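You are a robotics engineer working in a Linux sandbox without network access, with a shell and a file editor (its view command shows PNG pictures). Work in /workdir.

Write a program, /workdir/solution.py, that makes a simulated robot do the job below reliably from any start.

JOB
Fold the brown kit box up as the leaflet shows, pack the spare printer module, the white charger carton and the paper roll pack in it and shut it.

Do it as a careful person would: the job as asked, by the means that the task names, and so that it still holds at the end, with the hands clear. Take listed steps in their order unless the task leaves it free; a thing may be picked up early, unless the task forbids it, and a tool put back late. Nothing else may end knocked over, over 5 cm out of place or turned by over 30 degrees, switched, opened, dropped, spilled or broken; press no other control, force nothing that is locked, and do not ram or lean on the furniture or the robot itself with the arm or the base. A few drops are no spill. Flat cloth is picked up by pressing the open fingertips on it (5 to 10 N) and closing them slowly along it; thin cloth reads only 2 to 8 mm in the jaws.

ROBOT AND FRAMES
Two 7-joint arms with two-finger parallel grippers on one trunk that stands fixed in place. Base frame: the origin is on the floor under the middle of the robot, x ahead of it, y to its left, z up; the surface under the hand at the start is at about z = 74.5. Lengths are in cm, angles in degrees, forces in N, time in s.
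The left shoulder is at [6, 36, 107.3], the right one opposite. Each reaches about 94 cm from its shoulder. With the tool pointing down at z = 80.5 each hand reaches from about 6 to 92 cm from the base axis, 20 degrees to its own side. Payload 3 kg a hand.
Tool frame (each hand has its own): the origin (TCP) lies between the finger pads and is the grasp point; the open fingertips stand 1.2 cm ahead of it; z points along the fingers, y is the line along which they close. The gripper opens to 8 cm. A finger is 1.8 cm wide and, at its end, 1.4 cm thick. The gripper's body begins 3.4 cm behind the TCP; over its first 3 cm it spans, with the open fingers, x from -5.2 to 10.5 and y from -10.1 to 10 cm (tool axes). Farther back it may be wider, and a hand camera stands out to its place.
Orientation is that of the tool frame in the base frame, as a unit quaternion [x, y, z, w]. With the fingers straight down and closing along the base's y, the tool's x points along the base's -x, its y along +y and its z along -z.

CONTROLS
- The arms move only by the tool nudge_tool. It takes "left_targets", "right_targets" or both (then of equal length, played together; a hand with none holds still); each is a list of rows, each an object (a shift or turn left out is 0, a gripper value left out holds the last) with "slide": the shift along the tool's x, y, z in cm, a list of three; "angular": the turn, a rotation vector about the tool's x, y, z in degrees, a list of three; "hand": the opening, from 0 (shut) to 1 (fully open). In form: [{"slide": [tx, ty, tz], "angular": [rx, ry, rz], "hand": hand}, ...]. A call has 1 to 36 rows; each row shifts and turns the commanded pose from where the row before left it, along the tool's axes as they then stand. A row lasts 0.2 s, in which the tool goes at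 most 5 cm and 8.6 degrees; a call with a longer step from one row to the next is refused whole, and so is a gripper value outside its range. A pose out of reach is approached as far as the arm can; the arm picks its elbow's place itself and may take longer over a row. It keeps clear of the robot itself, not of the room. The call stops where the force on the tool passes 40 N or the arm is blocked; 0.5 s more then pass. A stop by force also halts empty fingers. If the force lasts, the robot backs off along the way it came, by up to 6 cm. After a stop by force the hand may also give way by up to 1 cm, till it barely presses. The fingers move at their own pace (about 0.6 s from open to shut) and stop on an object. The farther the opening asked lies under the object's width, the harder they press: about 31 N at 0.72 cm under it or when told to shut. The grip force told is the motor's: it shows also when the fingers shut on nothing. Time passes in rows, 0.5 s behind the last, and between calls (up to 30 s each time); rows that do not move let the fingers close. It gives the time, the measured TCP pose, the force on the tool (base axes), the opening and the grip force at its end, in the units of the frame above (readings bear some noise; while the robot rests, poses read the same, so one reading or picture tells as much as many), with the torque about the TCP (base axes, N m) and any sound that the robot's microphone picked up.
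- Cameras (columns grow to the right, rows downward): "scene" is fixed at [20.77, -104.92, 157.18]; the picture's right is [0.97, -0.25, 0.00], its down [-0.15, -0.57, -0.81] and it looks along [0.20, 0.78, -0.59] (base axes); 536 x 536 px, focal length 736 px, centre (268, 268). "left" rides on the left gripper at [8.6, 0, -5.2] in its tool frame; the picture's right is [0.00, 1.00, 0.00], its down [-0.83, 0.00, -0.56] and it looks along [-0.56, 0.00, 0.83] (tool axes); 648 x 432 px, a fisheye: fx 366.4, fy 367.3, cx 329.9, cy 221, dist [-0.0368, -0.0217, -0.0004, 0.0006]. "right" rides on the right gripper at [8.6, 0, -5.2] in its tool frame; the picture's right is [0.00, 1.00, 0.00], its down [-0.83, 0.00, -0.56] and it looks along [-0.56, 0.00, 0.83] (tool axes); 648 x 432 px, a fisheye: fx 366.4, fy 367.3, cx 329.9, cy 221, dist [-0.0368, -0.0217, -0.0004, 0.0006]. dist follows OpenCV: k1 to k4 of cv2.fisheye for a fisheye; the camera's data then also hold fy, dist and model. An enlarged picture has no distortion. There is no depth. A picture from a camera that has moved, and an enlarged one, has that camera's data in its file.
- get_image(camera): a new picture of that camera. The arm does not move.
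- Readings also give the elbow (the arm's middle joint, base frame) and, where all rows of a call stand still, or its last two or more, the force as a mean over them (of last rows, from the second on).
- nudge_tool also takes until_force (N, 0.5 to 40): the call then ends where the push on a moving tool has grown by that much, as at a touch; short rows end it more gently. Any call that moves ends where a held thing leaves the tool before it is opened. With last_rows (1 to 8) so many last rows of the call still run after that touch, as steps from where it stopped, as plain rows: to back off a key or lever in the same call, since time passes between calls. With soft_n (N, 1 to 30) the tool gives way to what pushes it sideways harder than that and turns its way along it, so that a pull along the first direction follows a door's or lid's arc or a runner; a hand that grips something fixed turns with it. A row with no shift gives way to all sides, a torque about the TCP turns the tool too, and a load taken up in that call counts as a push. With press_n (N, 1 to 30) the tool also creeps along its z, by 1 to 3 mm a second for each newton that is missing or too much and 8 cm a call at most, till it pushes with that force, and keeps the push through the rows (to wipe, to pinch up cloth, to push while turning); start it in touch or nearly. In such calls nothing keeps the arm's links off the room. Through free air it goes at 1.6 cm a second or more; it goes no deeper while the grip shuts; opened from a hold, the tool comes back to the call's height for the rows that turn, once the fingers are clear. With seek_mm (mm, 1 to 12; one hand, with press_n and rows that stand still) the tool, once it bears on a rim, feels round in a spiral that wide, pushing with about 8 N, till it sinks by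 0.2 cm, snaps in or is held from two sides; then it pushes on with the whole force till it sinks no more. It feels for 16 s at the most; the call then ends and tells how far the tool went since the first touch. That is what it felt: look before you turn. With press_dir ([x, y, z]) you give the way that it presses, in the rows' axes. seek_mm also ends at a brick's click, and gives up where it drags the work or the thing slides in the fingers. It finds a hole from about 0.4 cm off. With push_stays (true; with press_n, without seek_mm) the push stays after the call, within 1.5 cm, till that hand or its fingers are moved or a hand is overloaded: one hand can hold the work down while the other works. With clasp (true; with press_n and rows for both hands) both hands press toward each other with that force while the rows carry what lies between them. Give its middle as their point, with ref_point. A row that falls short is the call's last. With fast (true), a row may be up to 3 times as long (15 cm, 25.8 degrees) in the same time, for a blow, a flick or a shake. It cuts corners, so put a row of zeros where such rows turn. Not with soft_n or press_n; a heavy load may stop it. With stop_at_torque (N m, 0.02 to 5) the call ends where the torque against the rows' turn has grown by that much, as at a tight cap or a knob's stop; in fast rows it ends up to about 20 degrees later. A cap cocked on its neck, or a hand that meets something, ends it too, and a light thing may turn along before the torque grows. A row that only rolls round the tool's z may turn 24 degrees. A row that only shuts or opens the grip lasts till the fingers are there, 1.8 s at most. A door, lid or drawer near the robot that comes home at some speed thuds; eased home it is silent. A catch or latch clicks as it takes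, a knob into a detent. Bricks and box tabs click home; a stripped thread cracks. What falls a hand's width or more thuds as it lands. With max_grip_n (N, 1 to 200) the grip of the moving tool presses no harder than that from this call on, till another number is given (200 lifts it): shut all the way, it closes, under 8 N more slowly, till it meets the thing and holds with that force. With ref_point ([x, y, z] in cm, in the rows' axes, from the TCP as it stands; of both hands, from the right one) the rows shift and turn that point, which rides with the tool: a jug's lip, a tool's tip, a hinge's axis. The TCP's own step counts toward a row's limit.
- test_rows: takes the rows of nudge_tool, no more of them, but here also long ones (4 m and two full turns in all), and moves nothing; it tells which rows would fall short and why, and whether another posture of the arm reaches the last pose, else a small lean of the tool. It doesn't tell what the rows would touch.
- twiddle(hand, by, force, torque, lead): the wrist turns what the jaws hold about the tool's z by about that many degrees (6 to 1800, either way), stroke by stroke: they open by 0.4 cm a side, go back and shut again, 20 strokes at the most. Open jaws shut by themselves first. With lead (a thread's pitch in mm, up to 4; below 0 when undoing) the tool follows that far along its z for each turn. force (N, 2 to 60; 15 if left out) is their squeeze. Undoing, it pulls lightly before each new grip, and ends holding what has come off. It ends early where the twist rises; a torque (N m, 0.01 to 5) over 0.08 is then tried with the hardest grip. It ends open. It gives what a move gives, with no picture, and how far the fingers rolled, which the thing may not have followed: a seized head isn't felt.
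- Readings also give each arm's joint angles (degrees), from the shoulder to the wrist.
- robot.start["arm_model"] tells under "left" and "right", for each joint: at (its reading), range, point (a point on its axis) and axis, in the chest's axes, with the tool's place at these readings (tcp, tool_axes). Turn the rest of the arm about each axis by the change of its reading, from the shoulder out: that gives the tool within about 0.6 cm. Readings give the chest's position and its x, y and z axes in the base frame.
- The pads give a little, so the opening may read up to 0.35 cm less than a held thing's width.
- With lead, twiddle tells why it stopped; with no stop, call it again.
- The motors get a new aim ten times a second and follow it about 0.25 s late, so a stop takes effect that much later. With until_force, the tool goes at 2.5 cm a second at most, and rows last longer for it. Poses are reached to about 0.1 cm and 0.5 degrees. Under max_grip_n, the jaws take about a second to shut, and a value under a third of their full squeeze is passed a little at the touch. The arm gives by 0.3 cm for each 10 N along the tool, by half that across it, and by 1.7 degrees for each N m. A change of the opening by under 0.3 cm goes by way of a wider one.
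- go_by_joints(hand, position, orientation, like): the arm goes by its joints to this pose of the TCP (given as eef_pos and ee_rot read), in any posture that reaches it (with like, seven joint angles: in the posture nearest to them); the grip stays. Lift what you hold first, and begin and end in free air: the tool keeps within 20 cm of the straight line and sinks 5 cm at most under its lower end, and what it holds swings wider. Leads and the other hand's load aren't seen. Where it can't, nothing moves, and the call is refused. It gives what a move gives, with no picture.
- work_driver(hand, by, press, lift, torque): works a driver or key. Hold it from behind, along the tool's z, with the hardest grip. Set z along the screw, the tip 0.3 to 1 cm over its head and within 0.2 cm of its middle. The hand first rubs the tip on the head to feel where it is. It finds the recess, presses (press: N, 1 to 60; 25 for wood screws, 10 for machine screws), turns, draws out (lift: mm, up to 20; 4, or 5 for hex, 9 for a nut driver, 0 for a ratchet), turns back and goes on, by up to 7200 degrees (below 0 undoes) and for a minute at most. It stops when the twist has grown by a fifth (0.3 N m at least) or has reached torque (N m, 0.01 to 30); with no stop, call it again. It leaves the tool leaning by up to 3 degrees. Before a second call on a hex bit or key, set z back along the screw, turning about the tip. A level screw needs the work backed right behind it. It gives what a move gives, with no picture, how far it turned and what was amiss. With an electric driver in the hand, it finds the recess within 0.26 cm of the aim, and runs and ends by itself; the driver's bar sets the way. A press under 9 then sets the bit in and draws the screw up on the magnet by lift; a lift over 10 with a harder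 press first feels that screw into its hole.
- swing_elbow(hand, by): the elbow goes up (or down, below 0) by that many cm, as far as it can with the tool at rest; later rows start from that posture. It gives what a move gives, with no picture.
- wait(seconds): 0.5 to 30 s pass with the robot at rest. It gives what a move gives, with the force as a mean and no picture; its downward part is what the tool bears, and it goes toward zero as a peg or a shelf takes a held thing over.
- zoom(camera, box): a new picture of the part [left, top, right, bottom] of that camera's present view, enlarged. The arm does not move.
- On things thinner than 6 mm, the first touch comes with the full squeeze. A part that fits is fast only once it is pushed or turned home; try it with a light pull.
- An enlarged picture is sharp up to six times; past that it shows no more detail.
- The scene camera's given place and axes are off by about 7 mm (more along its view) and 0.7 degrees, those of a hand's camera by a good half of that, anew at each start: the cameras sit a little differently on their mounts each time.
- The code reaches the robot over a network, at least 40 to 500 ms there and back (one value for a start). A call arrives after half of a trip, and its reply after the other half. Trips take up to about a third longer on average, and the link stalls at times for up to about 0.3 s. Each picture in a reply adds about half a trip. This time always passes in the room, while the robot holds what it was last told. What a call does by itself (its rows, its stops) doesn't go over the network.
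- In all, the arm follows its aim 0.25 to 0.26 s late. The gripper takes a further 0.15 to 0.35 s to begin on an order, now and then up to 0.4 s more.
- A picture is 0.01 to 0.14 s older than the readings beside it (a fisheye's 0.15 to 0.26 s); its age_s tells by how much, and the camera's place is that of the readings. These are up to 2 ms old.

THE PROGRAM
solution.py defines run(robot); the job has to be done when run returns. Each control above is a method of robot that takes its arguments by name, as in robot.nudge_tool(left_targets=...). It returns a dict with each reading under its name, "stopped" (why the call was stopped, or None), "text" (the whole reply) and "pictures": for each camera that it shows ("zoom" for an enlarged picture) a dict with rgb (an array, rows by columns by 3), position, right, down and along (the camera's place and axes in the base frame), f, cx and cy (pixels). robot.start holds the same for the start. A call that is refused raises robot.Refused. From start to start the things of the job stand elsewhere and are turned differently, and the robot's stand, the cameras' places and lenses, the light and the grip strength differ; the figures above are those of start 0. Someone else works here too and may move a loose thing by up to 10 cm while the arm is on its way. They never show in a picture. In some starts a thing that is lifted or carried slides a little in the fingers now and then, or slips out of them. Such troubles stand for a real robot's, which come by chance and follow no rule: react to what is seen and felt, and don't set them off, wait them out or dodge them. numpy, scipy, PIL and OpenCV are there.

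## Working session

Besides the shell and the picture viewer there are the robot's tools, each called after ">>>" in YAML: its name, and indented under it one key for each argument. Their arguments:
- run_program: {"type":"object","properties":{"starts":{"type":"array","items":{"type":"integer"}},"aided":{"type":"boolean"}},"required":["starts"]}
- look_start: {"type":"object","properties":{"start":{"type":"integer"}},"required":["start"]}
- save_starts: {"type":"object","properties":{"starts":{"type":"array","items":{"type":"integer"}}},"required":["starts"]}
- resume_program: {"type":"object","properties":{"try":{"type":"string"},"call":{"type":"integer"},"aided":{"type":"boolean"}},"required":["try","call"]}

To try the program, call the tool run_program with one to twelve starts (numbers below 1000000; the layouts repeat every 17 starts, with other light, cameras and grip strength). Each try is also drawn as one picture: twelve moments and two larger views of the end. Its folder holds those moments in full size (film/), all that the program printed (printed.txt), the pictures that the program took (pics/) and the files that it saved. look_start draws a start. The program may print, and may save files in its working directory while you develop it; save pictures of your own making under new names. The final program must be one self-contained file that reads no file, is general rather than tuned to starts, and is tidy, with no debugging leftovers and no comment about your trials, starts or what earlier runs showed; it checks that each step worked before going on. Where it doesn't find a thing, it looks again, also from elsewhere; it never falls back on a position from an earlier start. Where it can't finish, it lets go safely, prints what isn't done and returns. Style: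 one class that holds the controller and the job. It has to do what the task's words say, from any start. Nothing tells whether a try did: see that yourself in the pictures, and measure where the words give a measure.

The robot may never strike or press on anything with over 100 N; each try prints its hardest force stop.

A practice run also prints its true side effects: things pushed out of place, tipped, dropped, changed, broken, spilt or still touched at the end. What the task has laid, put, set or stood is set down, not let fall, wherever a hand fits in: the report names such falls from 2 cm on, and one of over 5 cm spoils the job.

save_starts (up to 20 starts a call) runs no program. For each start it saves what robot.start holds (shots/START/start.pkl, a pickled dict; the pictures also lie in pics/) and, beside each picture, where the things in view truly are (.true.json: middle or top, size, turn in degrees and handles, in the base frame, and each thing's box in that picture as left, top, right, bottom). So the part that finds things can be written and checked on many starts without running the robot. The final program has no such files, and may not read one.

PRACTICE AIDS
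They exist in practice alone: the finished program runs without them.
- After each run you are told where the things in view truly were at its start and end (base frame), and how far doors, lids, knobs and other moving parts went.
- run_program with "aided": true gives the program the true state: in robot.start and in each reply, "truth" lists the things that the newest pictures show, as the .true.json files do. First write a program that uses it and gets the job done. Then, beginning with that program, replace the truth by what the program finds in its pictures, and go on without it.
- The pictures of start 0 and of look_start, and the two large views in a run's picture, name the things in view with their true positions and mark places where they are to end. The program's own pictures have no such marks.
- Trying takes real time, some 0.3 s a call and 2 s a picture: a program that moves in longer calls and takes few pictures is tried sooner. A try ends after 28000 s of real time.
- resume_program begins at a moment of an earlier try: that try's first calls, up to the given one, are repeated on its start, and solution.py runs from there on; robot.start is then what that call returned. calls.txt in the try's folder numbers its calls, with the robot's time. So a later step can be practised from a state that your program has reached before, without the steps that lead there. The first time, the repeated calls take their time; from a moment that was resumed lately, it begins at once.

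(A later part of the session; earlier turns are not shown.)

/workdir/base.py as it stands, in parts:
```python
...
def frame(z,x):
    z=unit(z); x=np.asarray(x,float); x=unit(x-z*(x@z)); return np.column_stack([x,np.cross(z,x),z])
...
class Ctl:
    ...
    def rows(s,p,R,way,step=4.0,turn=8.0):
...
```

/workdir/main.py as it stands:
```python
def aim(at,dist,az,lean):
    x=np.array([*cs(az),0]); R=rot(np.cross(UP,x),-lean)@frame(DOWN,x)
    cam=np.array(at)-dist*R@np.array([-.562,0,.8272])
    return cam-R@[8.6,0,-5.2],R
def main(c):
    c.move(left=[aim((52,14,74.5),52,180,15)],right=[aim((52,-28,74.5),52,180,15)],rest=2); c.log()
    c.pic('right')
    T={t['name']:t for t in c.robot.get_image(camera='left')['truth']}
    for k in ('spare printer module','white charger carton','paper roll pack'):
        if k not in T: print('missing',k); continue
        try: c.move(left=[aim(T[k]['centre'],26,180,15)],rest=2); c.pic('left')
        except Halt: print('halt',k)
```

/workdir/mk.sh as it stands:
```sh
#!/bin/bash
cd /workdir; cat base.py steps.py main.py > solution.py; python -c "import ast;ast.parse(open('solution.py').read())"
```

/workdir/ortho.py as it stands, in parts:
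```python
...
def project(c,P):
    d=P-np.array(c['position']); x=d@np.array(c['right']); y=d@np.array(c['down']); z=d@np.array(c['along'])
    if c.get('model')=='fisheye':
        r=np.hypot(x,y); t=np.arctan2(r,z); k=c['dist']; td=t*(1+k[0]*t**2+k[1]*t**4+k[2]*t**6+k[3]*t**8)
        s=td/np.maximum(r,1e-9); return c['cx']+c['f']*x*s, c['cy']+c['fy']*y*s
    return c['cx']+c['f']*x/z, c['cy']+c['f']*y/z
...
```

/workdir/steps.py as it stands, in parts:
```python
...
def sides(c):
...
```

View /workdir/pics/v.png

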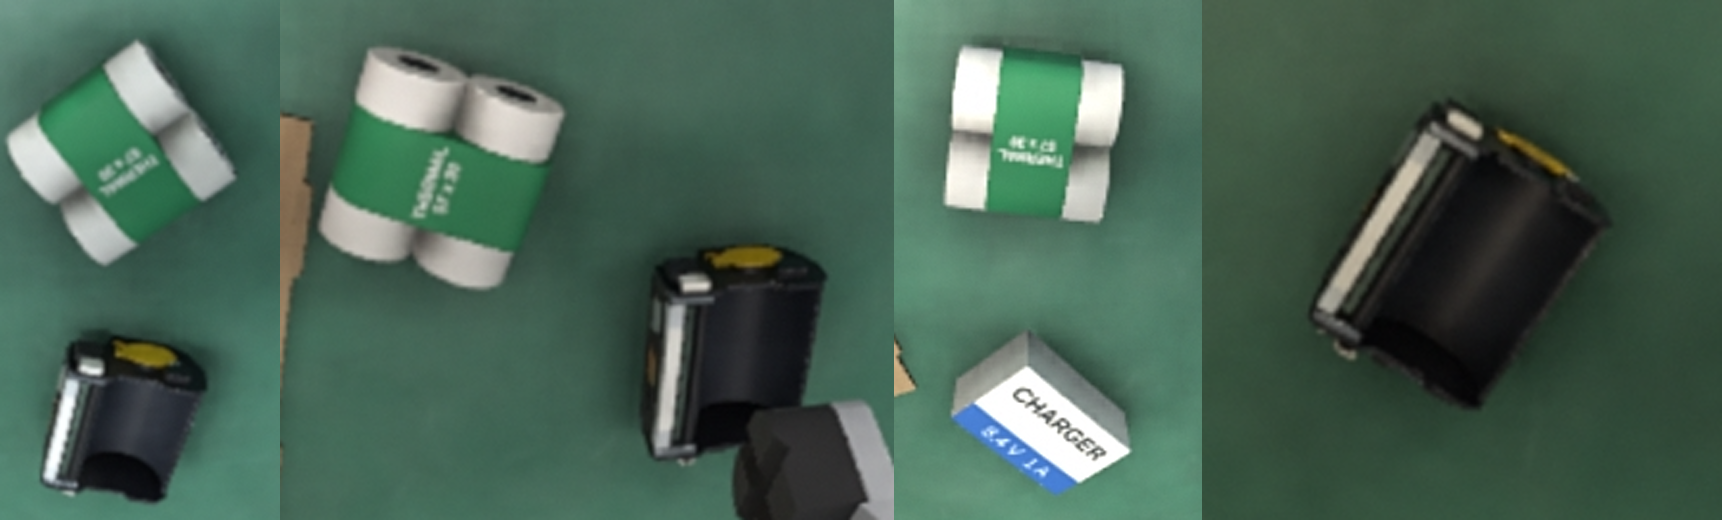

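```bash
cd /workdir && mkdir -p src
cat > src/a_head.py <<'E'
"""Folds the kit box as its leaflet shows, packs three things in it and shuts it.

Lengths are in cm, angles in degrees, forces in N. The box frame has its origin on the table under
the middle of the box's floor; Y points to the front wall and X to the far side, away from the robot.
"""
from types import SimpleNamespace

import cv2
import numpy as np
from scipy.ndimage import map_coordinates
from scipy.optimize import least_squares, minimize
from scipy.spatial.transform import Rotation

X, Y, UP = np.eye(3)
DOWN = -UP
TABLE = 74.5
HANDS = ('left', 'right')

# The robot, with points of the hand in its tool frame.
SHOULDER = {'left': np.array([6., 36.]), 'right': np.array([6., -36.])}
LEAST_HEADING = {'left': -45., 'right': 70.}  # where each wrist's range of camera headings begins
TIP = np.array([0, 0, 1.2])
BACK_CORNER = np.array([-.9, 0, 1.2])  # the fingertips' edge away from the camera
CAMERA_CORNER = np.array([.9, 0, 1.2])
CAMERA = np.array([8.6, 0, -5.2])
CAMERA_AXES = np.array([[0, 1, 0], [-.8272, 0, -.562], [-.562, 0, .8272]]).T
WIDEST = 8.

# The blank, lying flat: each panel's parent, a point of its crease, its outward direction, its outline.
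CARD = .28
PANELS = {
    'floor': (None, None, None, [(-9.65, -7.88), (9.65, -7.88), (9.65, 7.88), (-9.65, 7.88)]),
    'front wall': ('floor', (0, 7.88), Y, [(-9.75, 7.88), (9.75, 7.88), (9.75, 13), (-9.75, 13)]),
    'wall top': ('front wall', (0, 13), Y, [(-9.35, 13), (9.35, 13), (9.35, 13.7), (-9.35, 13.7)]),
    'inner wall': ('wall top', (0, 13.7), Y, [(-9.35, 13.7), (9.35, 13.7), (9.1, 18.65), (-9.1, 18.65)]),
    'back wall': ('floor', (0, -7.88), -Y, [(-9.65, -7.88), (9.65, -7.88), (9.65, -13.05), (-9.65, -13.05)]),
    'lid': ('back wall', (0, -13.05), -Y, [(-9.2, -13.05), (9.2, -13.05), (9.2, -27.85), (-9.2, -27.85)]),
    'flap': ('lid', (0, -27.85), -Y, [(-8.7, -27.85), (8.7, -27.85), (7.5, -32.15), (-7.5, -32.15)]),
}
SIDES = {'near': -1, 'far': 1}
ENDS = {'back': -1, 'front': 1}
for _side, _x in SIDES.items():
    PANELS[f'{_side} side'] = ('floor', (9.66 * _x, 0), X * _x, np.multiply(
        [(9.66, -7.7), (14.7, -7.7), (14.7, 7.7), (9.66, 7.7)], (_x, 1)))
    PANELS[f'{_side} wing'] = ('lid', (9.2 * _x, 0), X * _x, np.multiply(
        [(9.2, -13.7), (10, -13.9), (10.9, -14.5), (11.8, -15.5), (12.7, -16.9), (13.45, -18.4),
         (13.45, -25.6), (9.2, -27.25)], (_x, 1)))
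    PANELS[f'{_side} tab'] = ('inner wall', (0, 18.65), Y, np.multiply(
        [(3.6, 18.65), (7, 18.65), (6.8, 18.95), (3.8, 18.95)], (_x, 1)))
    for _end, _y in ENDS.items():
        PANELS[f'{_side} {_end} ear'] = (f'{_side} side', (0, 7.55 * _y), Y * _y, np.multiply(
            [(9.95, 7.55), (14.55, 7.55), (14.55, 11.6), (13.55, 13.55), (9.95, 13.55)], (_x, _y)))

# What is packed: size (the jaws close across its second figure), place in the box,
# how far off its middle it is gripped, and how far the fingertips reach down its sides.
MODULE, CARTON, ROLLS = 'printer module', 'charger carton', 'paper roll pack'
THINGS = {
    MODULE: SimpleNamespace(size=(7.1, 5.6, 3.2), place=(-4.7, 1.25), off=0., depth=1.6),
    CARTON: SimpleNamespace(size=(7., 4.5, 2.8), place=(0., -4.3), off=.6, depth=1.5),
    ROLLS: SimpleNamespace(size=(6., 5.7, 3.), place=(5.1, 1.2), off=0., depth=1.9),
}

# Pictures are redrawn as maps of the table's plane, with a colour class for each cell.
CELL = .125
UNSEEN, MAT, BROWN, PALE, GREEN, BLUE, YELLOW, RED, DARK = range(9)


def unit(vector):
    return np.asarray(vector, float) / np.linalg.norm(vector)


def cos_sin(angle):
    return np.cos(np.radians(angle)), np.sin(np.radians(angle))


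def level(heading):
    """The level unit vector with this heading."""
    return np.array([*cos_sin(heading), 0.])


def upright(angle):
    """The unit vector of the YZ plane that is raised from Y by this angle."""
    return np.array([0., *cos_sin(angle)])


def turn(axis, angle):
    return Rotation.from_rotvec(unit(axis) * angle, degrees=True).as_matrix()


def pointing_down(camera, toward=X, lean=0.):
    """Tool axes with the fingers down and the camera on the given side, the hand leant toward a side."""
    return turn(np.cross(UP, toward), lean) @ np.column_stack([camera, np.cross(DOWN, camera), DOWN])


def rows_along(start, way, step, swing):
    """Rows of nudge_tool along a list of (position, axes[, opening]), each with the pose it leads to."""
    (position, axes), rows = start, []
    for goal, goal_axes, *opening in way:
        spin = Rotation.from_matrix(axes.T @ goal_axes).as_rotvec(degrees=True)
        count = max(1, int(np.ceil(max(np.linalg.norm(goal - position) / step, np.linalg.norm(spin) / swing))))
        shift = (goal - position) / count
        for _ in range(count):
            row = {'slide': (axes.T @ shift).tolist(), 'angular': (spin / count).tolist()}
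            if opening:
                row['hand'] = float(np.clip(opening[0] / WIDEST, 0, 1))
            position = position + shift
            axes = axes @ Rotation.from_rotvec(spin / count, degrees=True).as_matrix()
            rows.append((row, position, axes))
    return rows


def project(picture, rays):
    """Pixels of a fisheye picture for rays given in the camera's axes."""
    radius = np.maximum(np.hypot(rays[..., 0], rays[..., 1]), 1e-9)
    angle = np.arctan2(radius, rays[..., 2])
    scale = angle * np.polyval([*picture['dist'][::-1], 1], angle ** 2) / radius
    return np.stack([picture['cx'] - .5 + picture['f'] * rays[..., 0] * scale,
                     picture['cy'] - .5 + picture['fy'] * rays[..., 1] * scale], -1).astype(np.float32)


def shadow(points, eye):
    """Where points seem to lie on the table as seen from the eye."""
    return eye[:2] + (points[..., :2] - eye[:2]) * (eye[2] - TABLE) / (eye[2] - points[..., 2:])


def placed(points, place):
    """Base coordinates of points of a body that stands on the table at (x, y, heading)."""
    return np.asarray(points, float) @ turn(UP, place[2]).T + [place[0], place[1], TABLE]


def folded(folds):
    """Each panel's rotation and shift from its flat position, for the given crease angles."""
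    frames = {}
    for name, (parent, crease, outward, _) in PANELS.items():
        if parent is None:
            frames[name] = np.eye(3), np.zeros(3)
            continue
        axes, shift = frames[parent]
        hinge, bend = np.array([*crease, CARD / 2]), turn(np.cross(outward, UP), folds[name])
        frames[name] = axes @ bend, shift + axes @ (hinge - bend @ hinge)
    return frames


def prism(outline, height):
    return np.array([[(*corner, z) for corner in outline] for z in (0, height)], float)


def disc_mean(mask, radius):
    """The share of set cells within this radius of each cell."""
    size = 2 * int(radius / CELL) + 1
    disc = cv2.getStructuringElement(cv2.MORPH_ELLIPSE, (size, size)).astype(np.float32)
    return cv2.filter2D(mask.astype(np.float32), -1, disc / disc.sum())


E
cat > src/c_see.py <<'E'
    # ------------------------------------------------------------------ seeing

    def shoot(self, hand, centre, half=40):
        """Takes a picture with a hand's camera and redraws it as a map of the table around the centre."""
        picture = self.robot.get_image(camera=hand)['pictures'][hand]
        return self.redraw(picture, hand, self.reply[f'{hand}_opening'], centre, half)

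    def redraw(self, picture, hand, opening, centre, half):
        shot = SimpleNamespace(hand=hand, corner=np.asarray(centre[:2], float) - half, picture=picture)
        shot.eye, shot.axes = self.camera(shot, self.mounts[hand])
        classes, brownness = self.classify(picture['rgb'])
        for side in (-1, 1):
            finger = np.array([(x * width, side * (opening / 2 + y), z) for x in (-1, 1)
                               for width, thickness, z in ((.9, 1.4, 1.2), (1.3, 2.8, -3.4)) for y in (0, thickness)])
            outline = cv2.convexHull(project(picture, (finger - CAMERA) @ CAMERA_AXES)).astype(np.int32)
            cv2.fillConvexPoly(classes, outline, UNSEEN)
            cv2.polylines(classes, [outline], True, UNSEEN, 44)
        steps = np.arange(0, 2 * half, CELL)
        cells = np.stack(np.broadcast_arrays(shot.corner[0] + steps, shot.corner[1] + steps[:, None], TABLE), -1)
        pixels = project(picture, (cells - shot.eye) @ shot.axes)
        shot.classes = cv2.remap(classes, pixels, None, cv2.INTER_NEAREST)
        shot.brownness = cv2.remap(brownness, pixels, None, cv2.INTER_LINEAR)
        shot.card = (shot.classes == BROWN).astype(np.float32) - (shot.classes == MAT)
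        return shot

    @staticmethod
    def camera(shot, mount):
        """The camera's place and axes, with the shift and turn of its mount put right."""
        axes = np.column_stack([shot.picture[key] for key in ('right', 'down', 'along')])
        return (shot.picture['position'] + axes @ mount[:3],
                axes @ Rotation.from_rotvec(mount[3:], degrees=True).as_matrix())

    @staticmethod
    def classify(rgb):
        """Each pixel's colour class, and a measure that runs from -1 on the mat to 1 on card."""
        red, green, blue = np.moveaxis(cv2.GaussianBlur(rgb.astype(np.float32), (0, 0), .8) + 6, -1, 0)
        tint = np.stack([(green - red) / (green + red), (green - blue) / (green + blue)], -1)
        bright = (red + green + blue) / 3
        on_mat = (tint[..., 0] > .08) & (tint[..., 1] > 0) & (bright > 35)
        on_card = (tint[..., 0] < -.03) & (tint[..., 1] > .07) & (tint[..., 1] < .25) & (bright > 50)
        mat = np.median(tint[on_mat], 0) if on_mat.sum() > 2000 else np.array([.2, .08])
        card = np.median(tint[on_card], 0) if on_card.sum() > 4000 else mat + [-.28, .05]
        grey = (mat + card) / 2 - [.06, .105]
        samples = [mat, card, grey, mat + [.16, .1], grey + [.3, -.25], grey + [-.08, .55], grey + [-.5, 0]]
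        classes = np.argmin([np.sum((tint - sample) ** 2, -1) for sample in samples], 0).astype(np.uint8) + MAT
        lit = np.median(bright[on_mat]) if on_mat.any() else bright.mean()
        classes[(classes == PALE) & (bright < .62 * lit) | (bright < .22 * lit)] = DARK
        return classes, (1 - 2 * (tint[..., 0] - card[0]) / (mat[0] - card[0])).astype(np.float32)

    @staticmethod
    def fill(shot, bodies, shape=None, corner=None):
        """The cells of a map that convex bodies, given by their corners, cover."""
        mask = np.zeros(shape or shot.classes.shape, np.uint8)
        for corners in bodies:
            cells = (shadow(corners.reshape(-1, 3), shot.eye) - (shot.corner if corner is None else corner)) / CELL
            cv2.fillConvexPoly(mask, cv2.convexHull(np.round(cells * 16).astype(np.int32)), 1, shift=4)
        return mask

    def silhouette(self, shot, place, folds):
        return self.fill(shot, [placed(prism(PANELS[name][3], CARD) @ axes.T + shift, place)
                                for name, (axes, shift) in folded(folds).items()])

    def rim(self, place, folds):
        """Points along all panels' edges, on both faces of the card, and the edges' directions."""
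        points, directions = [], []
        for name, (axes, shift) in folded(folds).items():
            spots, along = self.rim_spots[name]
            points.append(spots @ axes.T + shift)
            directions.append(along @ axes.T)
        return placed(np.concatenate(points, 1), place), np.concatenate(directions) @ turn(UP, place[2]).T

    @staticmethod
    def spots_along(outline):
        spots, along = [], []
        for start, end in zip(outline, np.roll(outline, -1, 0)):
            length = np.linalg.norm(end - start)
            for distance in np.arange(.45, length - .4, .5):
                spots.append(start + (end - start) * distance / length)
                along.append((*(end - start) / length, 0))
        return prism(spots, CARD), np.array(along)

    def match_edges(self, shot, place, folds, reach):
        """Pairs the model's outline with the places where card gives way to the mat."""
        def read(cells, where, order=0):
            return map_coordinates(cells, np.moveaxis((where - shot.corner) / CELL, -1, 0)[::-1], order=order)

        points, directions = self.rim(place, folds)
        seen = shadow(points, shot.eye)
        normals = (shadow(points[0] + .01 * directions, shot.eye) - seen[0])[:, ::-1] * [1, -1]
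        lengths = np.linalg.norm(normals, axis=1, keepdims=True)
        normals /= np.maximum(lengths, 1e-9)
        covered, middle = self.silhouette(shot, place, folds), seen.mean(0)
        normals[read(covered, middle + .45 * normals) > 0] *= -1
        outer = np.where((np.sum((seen[1] - seen[0]) * normals, 1) > 0)[:, None], seen[1], seen[0])
        free = (lengths[:, 0] > .003) & (read(shot.classes, outer) != UNSEEN)
        for distance in (.2, .5, .9):
            free &= read(covered, outer + distance * normals) == 0
        offsets = np.arange(-reach - .4, reach + .45, .1)
        lines = outer[:, None] + offsets[:, None] * normals[:, None]
        value, kind = read(shot.brownness, lines, 1), read(shot.classes, lines)
        crossing = (value[:, 4:-5] > 0) & (value[:, 5:-4] <= 0) & (kind[:, 1:-8] == BROWN) & (kind[:, 9:] == MAT)
        nearest = np.argmin(np.where(crossing, np.abs(offsets[4:-5]), np.inf), 1) + 4
        index = np.flatnonzero(free & crossing.any(1))
        inside, outside = value[index, nearest[index]], value[index, nearest[index] + 1]
        found = lines[index, nearest[index]] + (.1 * inside / (inside - outside))[:, None] * normals[index]
        rays = (np.column_stack([found, np.full(len(found), TABLE)]) - shot.eye) @ shot.axes
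        return SimpleNamespace(index=index, normals=normals[index], rays=rays, wanted=int(free.sum()))

    def fit_box(self, shots, place, folds, hands=()):
        """Refines the box's place, its bent creases and the mounts of these hands' cameras from the outline.

        Returns them with the share of the outline that lies where the model has it.
        """
        loose = [name for name, angle in folds.items() if angle and name not in ('wall top', 'inner wall')]
        start = np.concatenate([place, [folds[name] for name in loose], *(self.mounts[hand] for hand in hands)])
        spread = np.concatenate([[50.] * 3, [6.] * len(loose), [.5] * 6 * len(hands)])

        def unpack(values):
            mounts = dict(zip(hands, values[3 + len(loose):].reshape(-1, 6)))
            return values[:3], {**folds, **dict(zip(loose, values[3:]))}, {**self.mounts, **mounts}

        def gaps(values):
            place, folds, mounts = unpack(values)
            points, result = self.rim(place, folds)[0], []
            for shot, match in zip(shots, matches):
                eye, axes = self.camera(shot, mounts[shot.hand])
                away = shadow(points[:, match.index], eye) - shadow(eye + match.rays @ axes.T, eye)
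                result.append(np.sum(away * match.normals, -1).max(0))
            return np.concatenate(result)

        values = start
        for reach in (1.6, 1., .6, .3):
            matches = [self.match_edges(shot, *unpack(values)[:2], reach + .6 * bool(hands)) for shot in shots]
            if sum(len(match.index) for match in matches) < 30:
                return (*unpack(start), 0.)
            values = least_squares(lambda v: np.concatenate([gaps(v), .12 * (v - start) / spread]), values,
                                   loss='cauchy', f_scale=reach / 3, x_scale=spread.clip(0, 6), max_nfev=6).x
        return (*unpack(values), np.sum(np.abs(gaps(values)) < .25) / sum(match.wanted for match in matches))

    def search_box(self, shot, headings):
        """The place, anywhere on the map, at which the box in its present shape covers the most card."""
        def coarse(cells):
            return cv2.resize(cells.astype(np.float32), None, fx=.25, fy=.25, interpolation=cv2.INTER_AREA)

        card, best = cv2.copyMakeBorder(coarse(shot.card), *[20] * 4, cv2.BORDER_CONSTANT, value=0), None
        middle = shot.corner + CELL * len(shot.card) / 2
        for heading in headings:
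            mask = coarse(self.silhouette(shot, (*middle, heading), self.folds))
            left, top, width, height = cv2.boundingRect((mask > 0).astype(np.uint8))
            scores = cv2.matchTemplate(card, mask[top:top + height, left:left + width], cv2.TM_CCORR)
            _, score, _, spot = cv2.minMaxLoc(scores)
            if best is None or score > best[0]:
                best = score, np.array([*(middle + 4 * CELL * (np.subtract(spot, (left, top)) - 20)), heading])
        return best[1]

    def locate(self, shot, *unsure, anywhere=False):
        """Finds the box in a shot, with the angles of the unsure creases; tells whether it was found."""
        for search in (True,) if anywhere else (False, True):
            headings = np.arange(-90, 90, 3) if anywhere else self.place[2] + np.arange(-30, 31, 3)
            place = self.search_box(shot, headings) if search else self.place
            place, folds, _, share = self.fit_box([shot], place, self.folds)
            for name in unsure:
                expected = self.folds[name]
                folds[name] = max(np.arange(1., 112, 4), key=lambda angle: (
                    np.sum(shot.card * self.silhouette(shot, place, {**folds, name: angle})) * CELL ** 2
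                    - .03 * abs(angle - expected)))
            if unsure:
                place, folds, _, share = self.fit_box([shot], place, folds)
            if share > .55:
                self.place, self.folds = place, folds
                return True
        return False

    def find_thing(self, shot, name, near=None, within=14., floor=0.):
        """A thing's place (x, y, heading of its first side) in a shot, or None."""
        classes = shot.classes
        pale, neutral = classes == PALE, np.isin(classes, (PALE, DARK))
        if name == MODULE:
            evidence = disc_mean(classes == DARK, 2.8) / .7
        elif name == CARTON:
            evidence = (.6 * disc_mean(pale | (classes == BLUE), 2.6) - 2 * disc_mean(classes == GREEN, 3.5)
                        + np.minimum(.4, 4 * disc_mean(classes == BLUE, 3.5)))
        else:
            evidence = np.minimum(disc_mean(classes == GREEN, 3.2) / .35, disc_mean(pale, 3.2) / .25).clip(0, 1.2)
        ring = (disc_mean(neutral, 8) * 64 - disc_mean(neutral, 6) * 36) / 28
        allowed = np.zeros_like(classes)
        if np.any(classes == MAT):
            mat = cv2.morphologyEx((classes == MAT).astype(np.uint8), cv2.MORPH_OPEN, np.ones((9, 9)))
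            cv2.fillConvexPoly(allowed, cv2.convexHull(cv2.findNonZero(mat)), 1)
        if near is not None:
            seen = (shadow(np.array([*near[:2], TABLE + 2]), shot.eye) - shot.corner) / CELL
            allowed &= cv2.circle(np.zeros_like(classes), seen.astype(int).tolist(), int(within / CELL), 1, -1)
        _, score, _, spot = cv2.minMaxLoc((evidence - 1.5 * ring) * allowed)
        if score < .4:
            return None
        return self.fit_thing(shot, name, shot.corner + CELL * np.array(spot), floor)

    def fit_thing(self, shot, name, spot, floor):
        length, width, height = THINGS[name].size
        if name == ROLLS:
            body = np.array([(x * ((length - height) / 2 + height / 2 * np.sin(t)), y * width / 2,
                              height / 2 * (1 + np.cos(t)))
                             for x in (-1, 1) for y in (-1, 1) for t in np.linspace(0, np.pi, 7)])
        else:
            body = prism([(x * length / 2, y * width / 2) for x in (-1, 1) for y in (-1, 1)], height)
        size, corner = int(18 / CELL), spot - 9
        centre = ((corner - shot.corner) / CELL + (size - 1) / 2).tolist()

        def patch(cells):
            return cv2.getRectSubPix(cells.astype(np.float32), (size, size), centre)

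        own = {MODULE: (DARK, PALE, YELLOW), CARTON: (PALE, BLUE, DARK), ROLLS: (PALE, GREEN, DARK)}[name]
        signs = cv2.GaussianBlur(patch(np.isin(shot.classes, own) - np.abs(shot.card)), (0, 0), 1.5)

        def cover(place):
            return self.fill(shot, [placed(body + floor * UP, place)], signs.shape, corner)

        def misfit(place):
            return -np.sum(signs * cover(place))

        middle = spot + (shot.eye[:2] - spot) * (floor + height / 2) / (shot.eye[2] - TABLE)
        starts = sorted(((*middle, heading) for heading in range(0, 180, 15)), key=misfit)[:4]
        place = min((minimize(misfit, start, method='Nelder-Mead', options=dict(
            initial_simplex=start + np.vstack([np.zeros(3), np.diag([.6, .6, 8])]), xatol=.03, fatol=2))
            for start in starts), key=lambda result: result.fun).x
        if name == ROLLS:
            band = np.argwhere(patch(shot.classes == GREEN) * cover(place) > .5)[:, ::-1]
            if len(band) > 20 and np.var(band @ level(place[2])[:2]) < np.var(band @ level(place[2] + 90)[:2]):
                place[2] += 90
        return place if -misfit(place) > .6 * cover(place).sum() else None

    @staticmethod
    def borders(shots, before, after):
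        """The points at which, going away from the robot, one colour class gives way to another."""
        points = []
        for shot in shots:
            first, second = (np.isin(shot.classes, kinds) for kinds in (before, after))
            step = first[:, :-12] & first[:, 3:-9] & second[:, 8:-4] & second[:, 12:]
            points.append(shot.corner + CELL * (np.argwhere(step[::4])[:, ::-1] * [1, 4] + [6, 0]))
        return np.concatenate(points)

    def find_leaflet(self, shots):
        """The ends of the leaflet's foot, the right one first, or None."""
        points = self.borders(shots, (MAT,), (PALE,))
        points = points[(points[:, 0] > 50) & (points[:, 0] < 90) & (points[:, 1] > -62)]
        best = points[:0]
        for heading in range(-40, 41):
            depth = points @ level(heading)[:2]
            counts, edges = np.histogram(depth, np.arange(0, 130, .5))
            middle = edges[np.argmax(np.convolve(counts, [1, 2, 1], 'same'))] + .25
            if np.sum(np.abs(depth - middle) < .75) > len(best):
                best = points[np.abs(depth - middle) < .75]
        if len(best) < 60:
            return None
        line, ends = np.polyfit(best[:, 1], best[:, 0], 1), np.percentile(best[:, 1], [1, 99])
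        return np.column_stack([np.polyval(line, ends), ends])

    def find_table_edge(self, shots):
        """The x at which the table begins."""
        points = self.borders(shots, (PALE, DARK), (MAT,))
        points = points[(points[:, 0] < 48) & (points[:, 1] > -55)]
        counts, edges = np.histogram(points[:, 0], np.arange(0, 50, 1.5))
        return edges[np.argmax(counts)] + .75

E
cat > t_see.py <<'E'
import glob,json,re,time,sys
src=open('src/a_head.py').read()+'class K:\n'+open('src/c_see.py').read()
exec(src)
np.set_printoptions(suppress=True,precision=2,linewidth=200)
def load(f):
    p=json.load(open(f[:-4]+'.json')); p={k:(np.array(v) if isinstance(v,list) else v) for k,v in p.items()}; p['rgb']=cv2.imread(f)[...,::-1]; return p
def new():
    k=K(); k.mounts={h:np.zeros(6) for h in HANDS}; k.folds={n:0. for n in PANELS if n!='floor'}; k.place=np.array([45,-15,0.])
    k.rim_spots={n:k.spots_along(np.array(p[3],float)) for n,p in PANELS.items()}; return k
PAL=np.array([(0,0,0),(60,110,40),(90,140,190),(255,255,255),(0,255,0),(255,80,0),(0,255,255),(0,0,255),(90,90,90)],np.uint8)
def truth(n):
    T={}
    for f in glob.glob(f'shots/{n%17}/pics/*.true.json'):
        for t in json.load(open(f))['things']: T[t['name']]=t
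    return T
NAMES={MODULE:'spare printer module',CARTON:'white charger carton',ROLLS:'paper roll pack'}
def err(p,t,per=180): return None if p is None else np.array([*(p[:2]-t['centre'][:2]),(p[2]-t['yaw']+per/2)%per-per/2])
if __name__=='__main__':
  ims=[]
  for n in (2,3,10,11,12):
    k=new(); T=truth(n); fs=[f for f in sorted(glob.glob(f'runs/056_start{n}/pics/*_[lr]*.png')) if '/000' not in f]
    t0=time.time(); r=k.redraw(load(fs[0]),'right',8,(52,-22),45); l=k.redraw(load(fs[1]),'left',8,(52,5),40); t1=time.time()
    ok=k.locate(r,anywhere=True); t2=time.time()
    print(n,ok,err(k.place,T['brown kit box']),'share %.2f'%k.fit_box([r],k.place,k.folds)[3],'t %.1f %.1f'%(t1-t0,t2-t1),'leaf',k.find_leaflet([r,l]).ravel(),k.find_table_edge([r,l]))
    t0=time.time()
    for m,nm in NAMES.items():
        e=[]
        for f in fs[2:]:
            p=load(f); c=shadow(p['position']+p['along'],p['position'])
            if np.linalg.norm(c-T[nm]['centre'][:2])<2: e=err(k.find_thing(k.redraw(p,'left',8,c,22),m,c),T[nm])
        print('   ',m,err(k.find_thing(l,m),T[nm]),e)
    print('   t',time.time()-t0)
    if n in (2,11): ims+=[cv2.resize(PAL[s.classes],(480,480),interpolation=cv2.INTER_NEAREST) for s in (r,l)]
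  cv2.imwrite('pics/v.png',cv2.hconcat(ims))
E
python3 t_see.py
```

```text
2 False [-3.6 -0.9 13. ] share 0.10 t 0.3 0.2 leaf [ 61.67 -46.5   64.43 -15.5 ] 24.75
    printer module [-0.52  0.02  1.36] [-0.28  0.06  1.07]
    charger carton [-0.71 -0.17  1.48] [-0.34  0.11  0.12]
    paper roll pack [ -0.52  -0.   -88.86] [ -0.21   0.11 -89.16]
   t 0.6919736862182617
3 True [-0.13  0.12 -0.27] share 0.78 t 0.2 0.2 leaf [ 82.83 -33.    74.43   7.76] 35.25
    printer module None [-0.33 -0.24  0.69]
    charger carton [-0.26 -0.2   1.22] [-0.19 -0.19  0.47]
    paper roll pack [ -0.23  -0.23 -89.99] [ -0.19  -0.11 -89.81]
   t 0.8107378482818604
10 True [ 0.18 -0.03 -0.45] share 0.66 t 0.2 0.2 leaf [ 65.03 -42.02  71.28  -1.97] 24.75
    printer module [-0.09 -0.14  1.01] [-0.04 -0.16 -2.11]
    charger carton [-0.17 -0.23  0.05] [-0.19 -0.08 -0.1 ]
    paper roll pack [-0.11  0.03 88.37] [-0.18 -0.02 89.59]
   t 0.8076581954956055
11 True [-0.58  0.11  0.55] share 0.79 t 0.2 0.2 leaf [ 69.75 -42.5   82.17  -3.5 ] 35.25
    printer module None []
    charger carton [-0.33 -0.08 -0.51] [-0.22 -0.07 -0.74]
    paper roll pack [ -0.18  -0.1  -89.57] [-0.14 -0.19 89.72]
   t 0.6799674034118652
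12 False [  0.6   4.6 -21. ] share 0.00 t 0.2 0.2 leaf [ 74.74 -35.    60.45   5.  ] 24.75
    printer module [-0.01  0.18 -0.57] [-0.06  0.12  1.29]
    charger carton [-0.21  0.22 -1.15] [-0.06  0.17 -0.1 ]
    paper roll pack [ -0.28   0.17 -88.64] [ -0.09   0.13 -89.61]
   t 0.8166916370391846
```

View /workdir/pics/v.png

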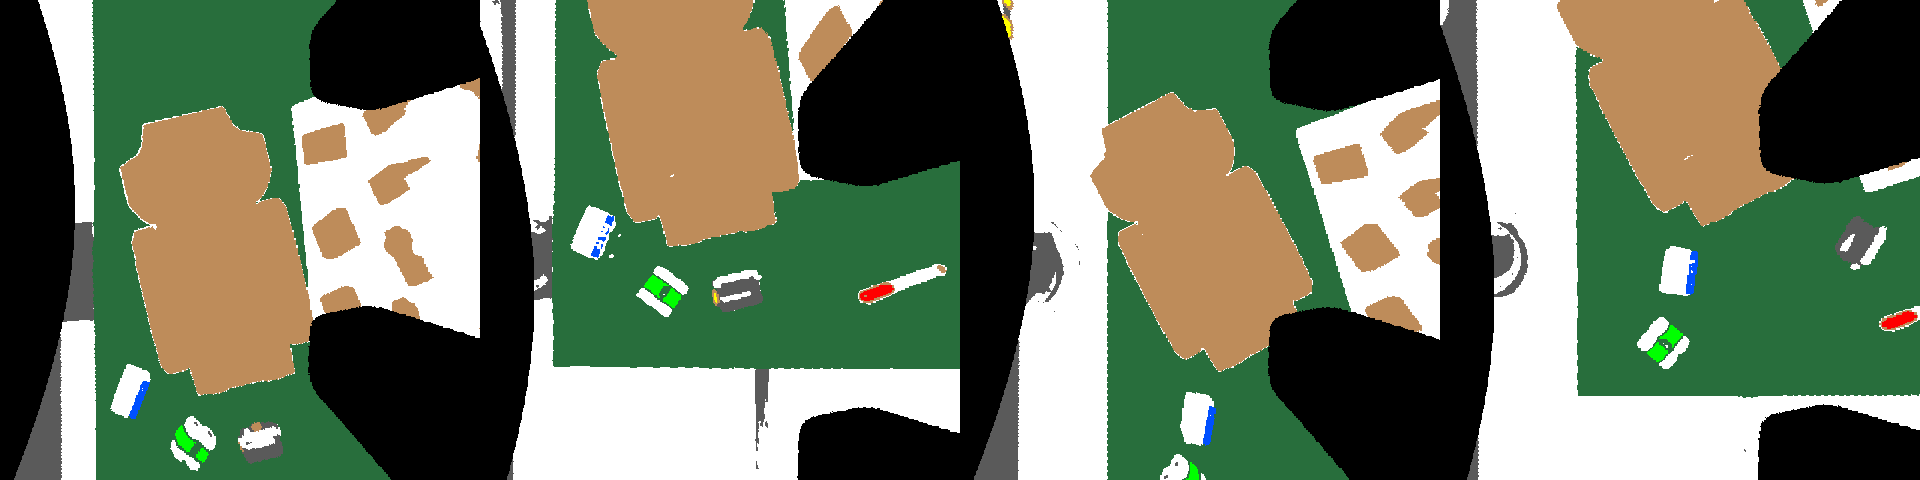

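```bash
cd /workdir && for r in 046 047; do cut -c1-150 runs/${r}_start0/printed.txt | head -26; echo; done; sed -n '/^def flatten/,/^def tip/p' runs/046_start0/solution.py | head -8;  cut -c1-150 runs/055_start0/printed.txt | head -10
```

```text
#1 342 bear l[-5.1   7.58  3.11] F[-3.7  3.  21.7] r[  3.4  -33.04  24.22] F[ 0.1 -0.1 -0.1] box[0.  0.  0.1] 175 t0 bw=29 lf=1 
#4 352 flat r[ -0.25 -20.89   6.02] F[0.1 0.9 0.3] box[0.1 0.  0.1] 175 t0 bw=9 l=13 lf=1 
#5 354 up r[ -0.09 -18.22  10.8 ] F[ 0.1  0.1 -0.3] box[0.1 0.  0.1] 175 t0 bw=15 l=15 lf=1 
#7 358 on r[ 10.83 -21.65   4.92] F[ 0.3 -0.2 -0.5] box[0.1 0.  0.1] 175 t0 l=15 lf=1 
#8 361 shut r[ 10.76 -21.61   4.83] F[-0.9  0.8 -0.1] box[0.2 0.  0.2] 176 t0 llw=59 l=5 lf=1 
0.26
#9 363 roll r[  9.22 -21.8    5.42] F[ 4.7 -6.8  1.5] box[ 0.  -0.1  0.1] 175 t0 bw=11 llw=90 l=3 lf=1 
#10 365 roll r[  7.51 -22.05   4.88] F[  8.4 -11.2   0.9] box[-0.2 -0.1  0.2] 174 t0 bw=6 llw=119 l=10 lf=1 
#12 370 open r[  6.79 -22.01   4.74] F[1.1 0.1 0.4] box[-0.2 -0.1  0.1] 174 t0 bw=5 llw=85 l=6 lf=1 
#13 371 over r[  4.66 -22.23   4.28] F[ 4.4 -2.6 -0.4] box[-0.4 -0.2  0.1] 173 t0 llw=109 l=10 lf=1 
#14 376 down r[  3.15 -22.06   2.6 ] F[ 3.3 -0.8  2.9] box[-0.4 -0.3  0.2] 172 t0 llw=142 lf=1 
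#15 378 off r[  6.46 -22.25  13.14] F[-0.7 -0.7 -0.1] box[-0.4 -0.3  0.1] 172 t0 llw=80 l=6 lf=1 

#1 380 tip l[-5.13  7.55  3.01] F[ 0.8  0.1 15. ] box[-0.1 -0.1  0.2] 174 t0 llw=80 l=6 lf=1 
#2 382 bear l[-5.12  7.54  3.  ] F[-3.8  2.2 25.1] ERR0.7,1 box[-0.1 -0.1  0.1] 174 t0 llw=80 l=6 lf=1 
#5 387 over r[  4.63 -21.84   4.26] F[ 2.8 -0.8  0.3] box[-0.3 -0.2  0.1] 173 t0 bw=1 llw=121 l=7 lf=1 
#6 392 down r[  2.56 -21.77   2.39] F[1.8 0.8 2.1] box[-0.3 -0.3  0.2] 173 t0 llw=161 lf=1 
#7 395 off r[  7.31 -21.73  13.22] F[ 0.7 -0.8  0.1] box[-0.3 -0.3  0.2] 173 t0 llw=92 l=5 lf=1 
#8 396 tip l[-5.18  7.59  2.98] F[ 0.7 -2.4  6.2] box[-0.   0.1  0.2] 176 t0 llw=92 l=5 lf=1 
#9 399 carried l[-5.22  7.85  2.97] F[-0.8 -0.9  3.7] box[-0.   0.4  0.2] 176 t0 llw=92 l=5 lf=1 
#10 401 tip l[-5.29  8.26  2.99] F[ 0.3 -0.5  4.6] box[-0.   0.5  1. ] 176 t6 llw=92 l=5 lf=1 
#13 408 on r[ -0.04 -28.73   6.16] F[ 0.2 -0.9  0.9] box[-0.1  0.6  1. ] 176 t6 llw=92 l=5 lf=1 
#14 411 shut r[ -0.11 -28.3    6.16] F[-1.3  5.   0.1] box[-0.   0.3  1. ] 176 t6 llw=92 l=5 lf=61 
0.26
#15 415 roll r[  0.11 -25.34   5.64] F[-0.4 -2.3 -0.1] box[0.  0.6 0.9] 177 t6 llw=92 l=10 lf=122 
#17 421 tip l[-5.26  7.91  2.96] F[-1.   0.3  6. ] box[-0.   0.4  0.1] 176 t0 llw=92 l=6 lf=62 
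#18 423 bear l[-5.25  7.89  2.95] F[-6.7  3.6 24.5] ERR0.7,1 box[-0.   0.4  0.1] 176 t0 llw=92 l=6 lf=62 
#19 426 over r[  0.05 -23.05   4.13] F[-0.2 -3.6  0.3] box[-0.   0.4  0.1] 176 t0 llw=92 l=5 lf=128 
#20 430 down r[  0.12 -20.81   2.23] F[ 1.  -0.5  1.9] box[0.1 0.4 0.2] 176 t0 llw=92 lf=167 
#21 433 off r[ -0.12 -25.74  13.16] F[-0.1  0.7 -0.9] box[0.1 0.4 0.1] 176 t0 llw=92 l=5 lf=95 
#22 435 tip l[-5.29  8.23  2.94] F[-0.3 -0.6  0.3] box[-0.   0.5  1. ] 176 t6 llw=92 l=6 lf=95 
#25 443 on r[-10.64 -21.2    4.91] F[ 0.2 -0.1  0.5] box[-0.   0.5  1. ] 176 t6 l=6 lf=95 
#26 446 shut r[-10.61 -21.2    4.92] F[0.9 0.7 0.4] box[-0.2  0.4  0.9] 175 t6 bw=-5 l=6 lf=95 rlw=59 
0.26
#27 449 roll r[ -7.39 -21.23   5.05] F[-2.1 -0.8 -0.3] box[0.1 0.5 1. ] 177 t6 bw=-5 l=6 lf=95 rlw=120 
#29 456 tip l[-5.19  7.98  2.95] F[0.2 0.4 0.4] box[0.1 0.5 0.2] 176 t0 bw=1 l=7 lf=95 rlw=61 
#30 458 bear l[-5.17  7.95  2.92] F[-7.1  4.8 23.5] ERR0.8,1 box[0.1 0.5 0.1] 176 t0 bw=1 l=7 lf=95 rlw=61 
#31 460 over r[ -4.17 -21.98   4.16] F[-3.2 -0.3 -0.8] box[0.2 0.5 0.1] 177 t0 llw=92 l=4 lf=95 rlw=121 
#32 465 down r[ -2.12 -21.88   2.38] F[-0.4  0.1  2.5] box[0.3 0.5 0.2] 177 t0 llw=92 lf=95 rlw=163 

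def flatten(c):
    h='right'; R=frame(DOWN,-Y); H=np.array([0,-7.88,.3])
    at=lambda t:c.put(R,[.9,0,1.2],H+14.6*(-cs(t)[0]*Y+cs(t)[1]*UP))
    c.fly(z=18,right=(*at(60),.5))
    c.move(right=[at(t) for t in (45,30,18)],step=1.5,rest=1); c.log('flat',[h])
    c.move(right=[at(t) for t in (25,40)],step=1.5,rest=1); c.log('up',[h])
def wing(c,H,u,cam,zh=2.0,pitch=10):
    h='right'; H=np.array(H,float)
#3 531 pinch l[-4.98  7.51  3.33] F[-0.1  0.1  0. ] box[-0.1 -0.1  0.1] 177 t0 lf=62 
#4 533 tip l[-4.93  7.96  3.33] F[-0.5 -0.1 -1. ] box[-0.1 -0.   1.1] 177 t7 lf=62 
#7 539 under r[  3.38 -27.03   2.56] F[ 1.3 -2.8  1.5] box[-0.1  0.1  0.9] 177 t5 l=14 lf=106 
#8 541 tip l[-4.91  7.55  3.32] F[-1.1  3.9  0.2] box[-0.1 -0.   0.1] 177 t0 l=16 lf=93 
#9 543 bear l[-4.89  7.54  3.25] F[-6.3  7.3 19.8] box[-0.1 -0.   0.1] 177 t0 l=17 lf=93 
#10 546 arc r[  3.38 -20.56  12.94] F[-1.2 -0.3 -0.6] box[0.  0.  0.1] 177 t0 bw=32 l=23 lf=62 
#11 549 arc r[  3.33 -10.02  17.46] F[-0.7 -0.4  0.1] box[0.  0.  0.1] 177 t0 l=34 lf=62 
#12 552 rest r[  3.05 -22.87  10.  ] F[-0.2 -0.5  0.8] box[0.  0.  0.1] 177 t0 bw=28 l=14 lf=62 
#13 553 tip l[-4.81  7.52  3.12] F[ 0.4  4.6 10.6] box[ 0.  -0.1  0.1] 177 t0 bw=28 l=14 lf=62 
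#17 563 block l[-3.83  7.57  6.92] F[-2.   0.5 15.6] r[  3.07 -22.85  10.03] F[-0.  -0.3 -0.2] box[ 0.  -0.1  0.1] 177 t0 bw=28 l=14 lf=62 
```

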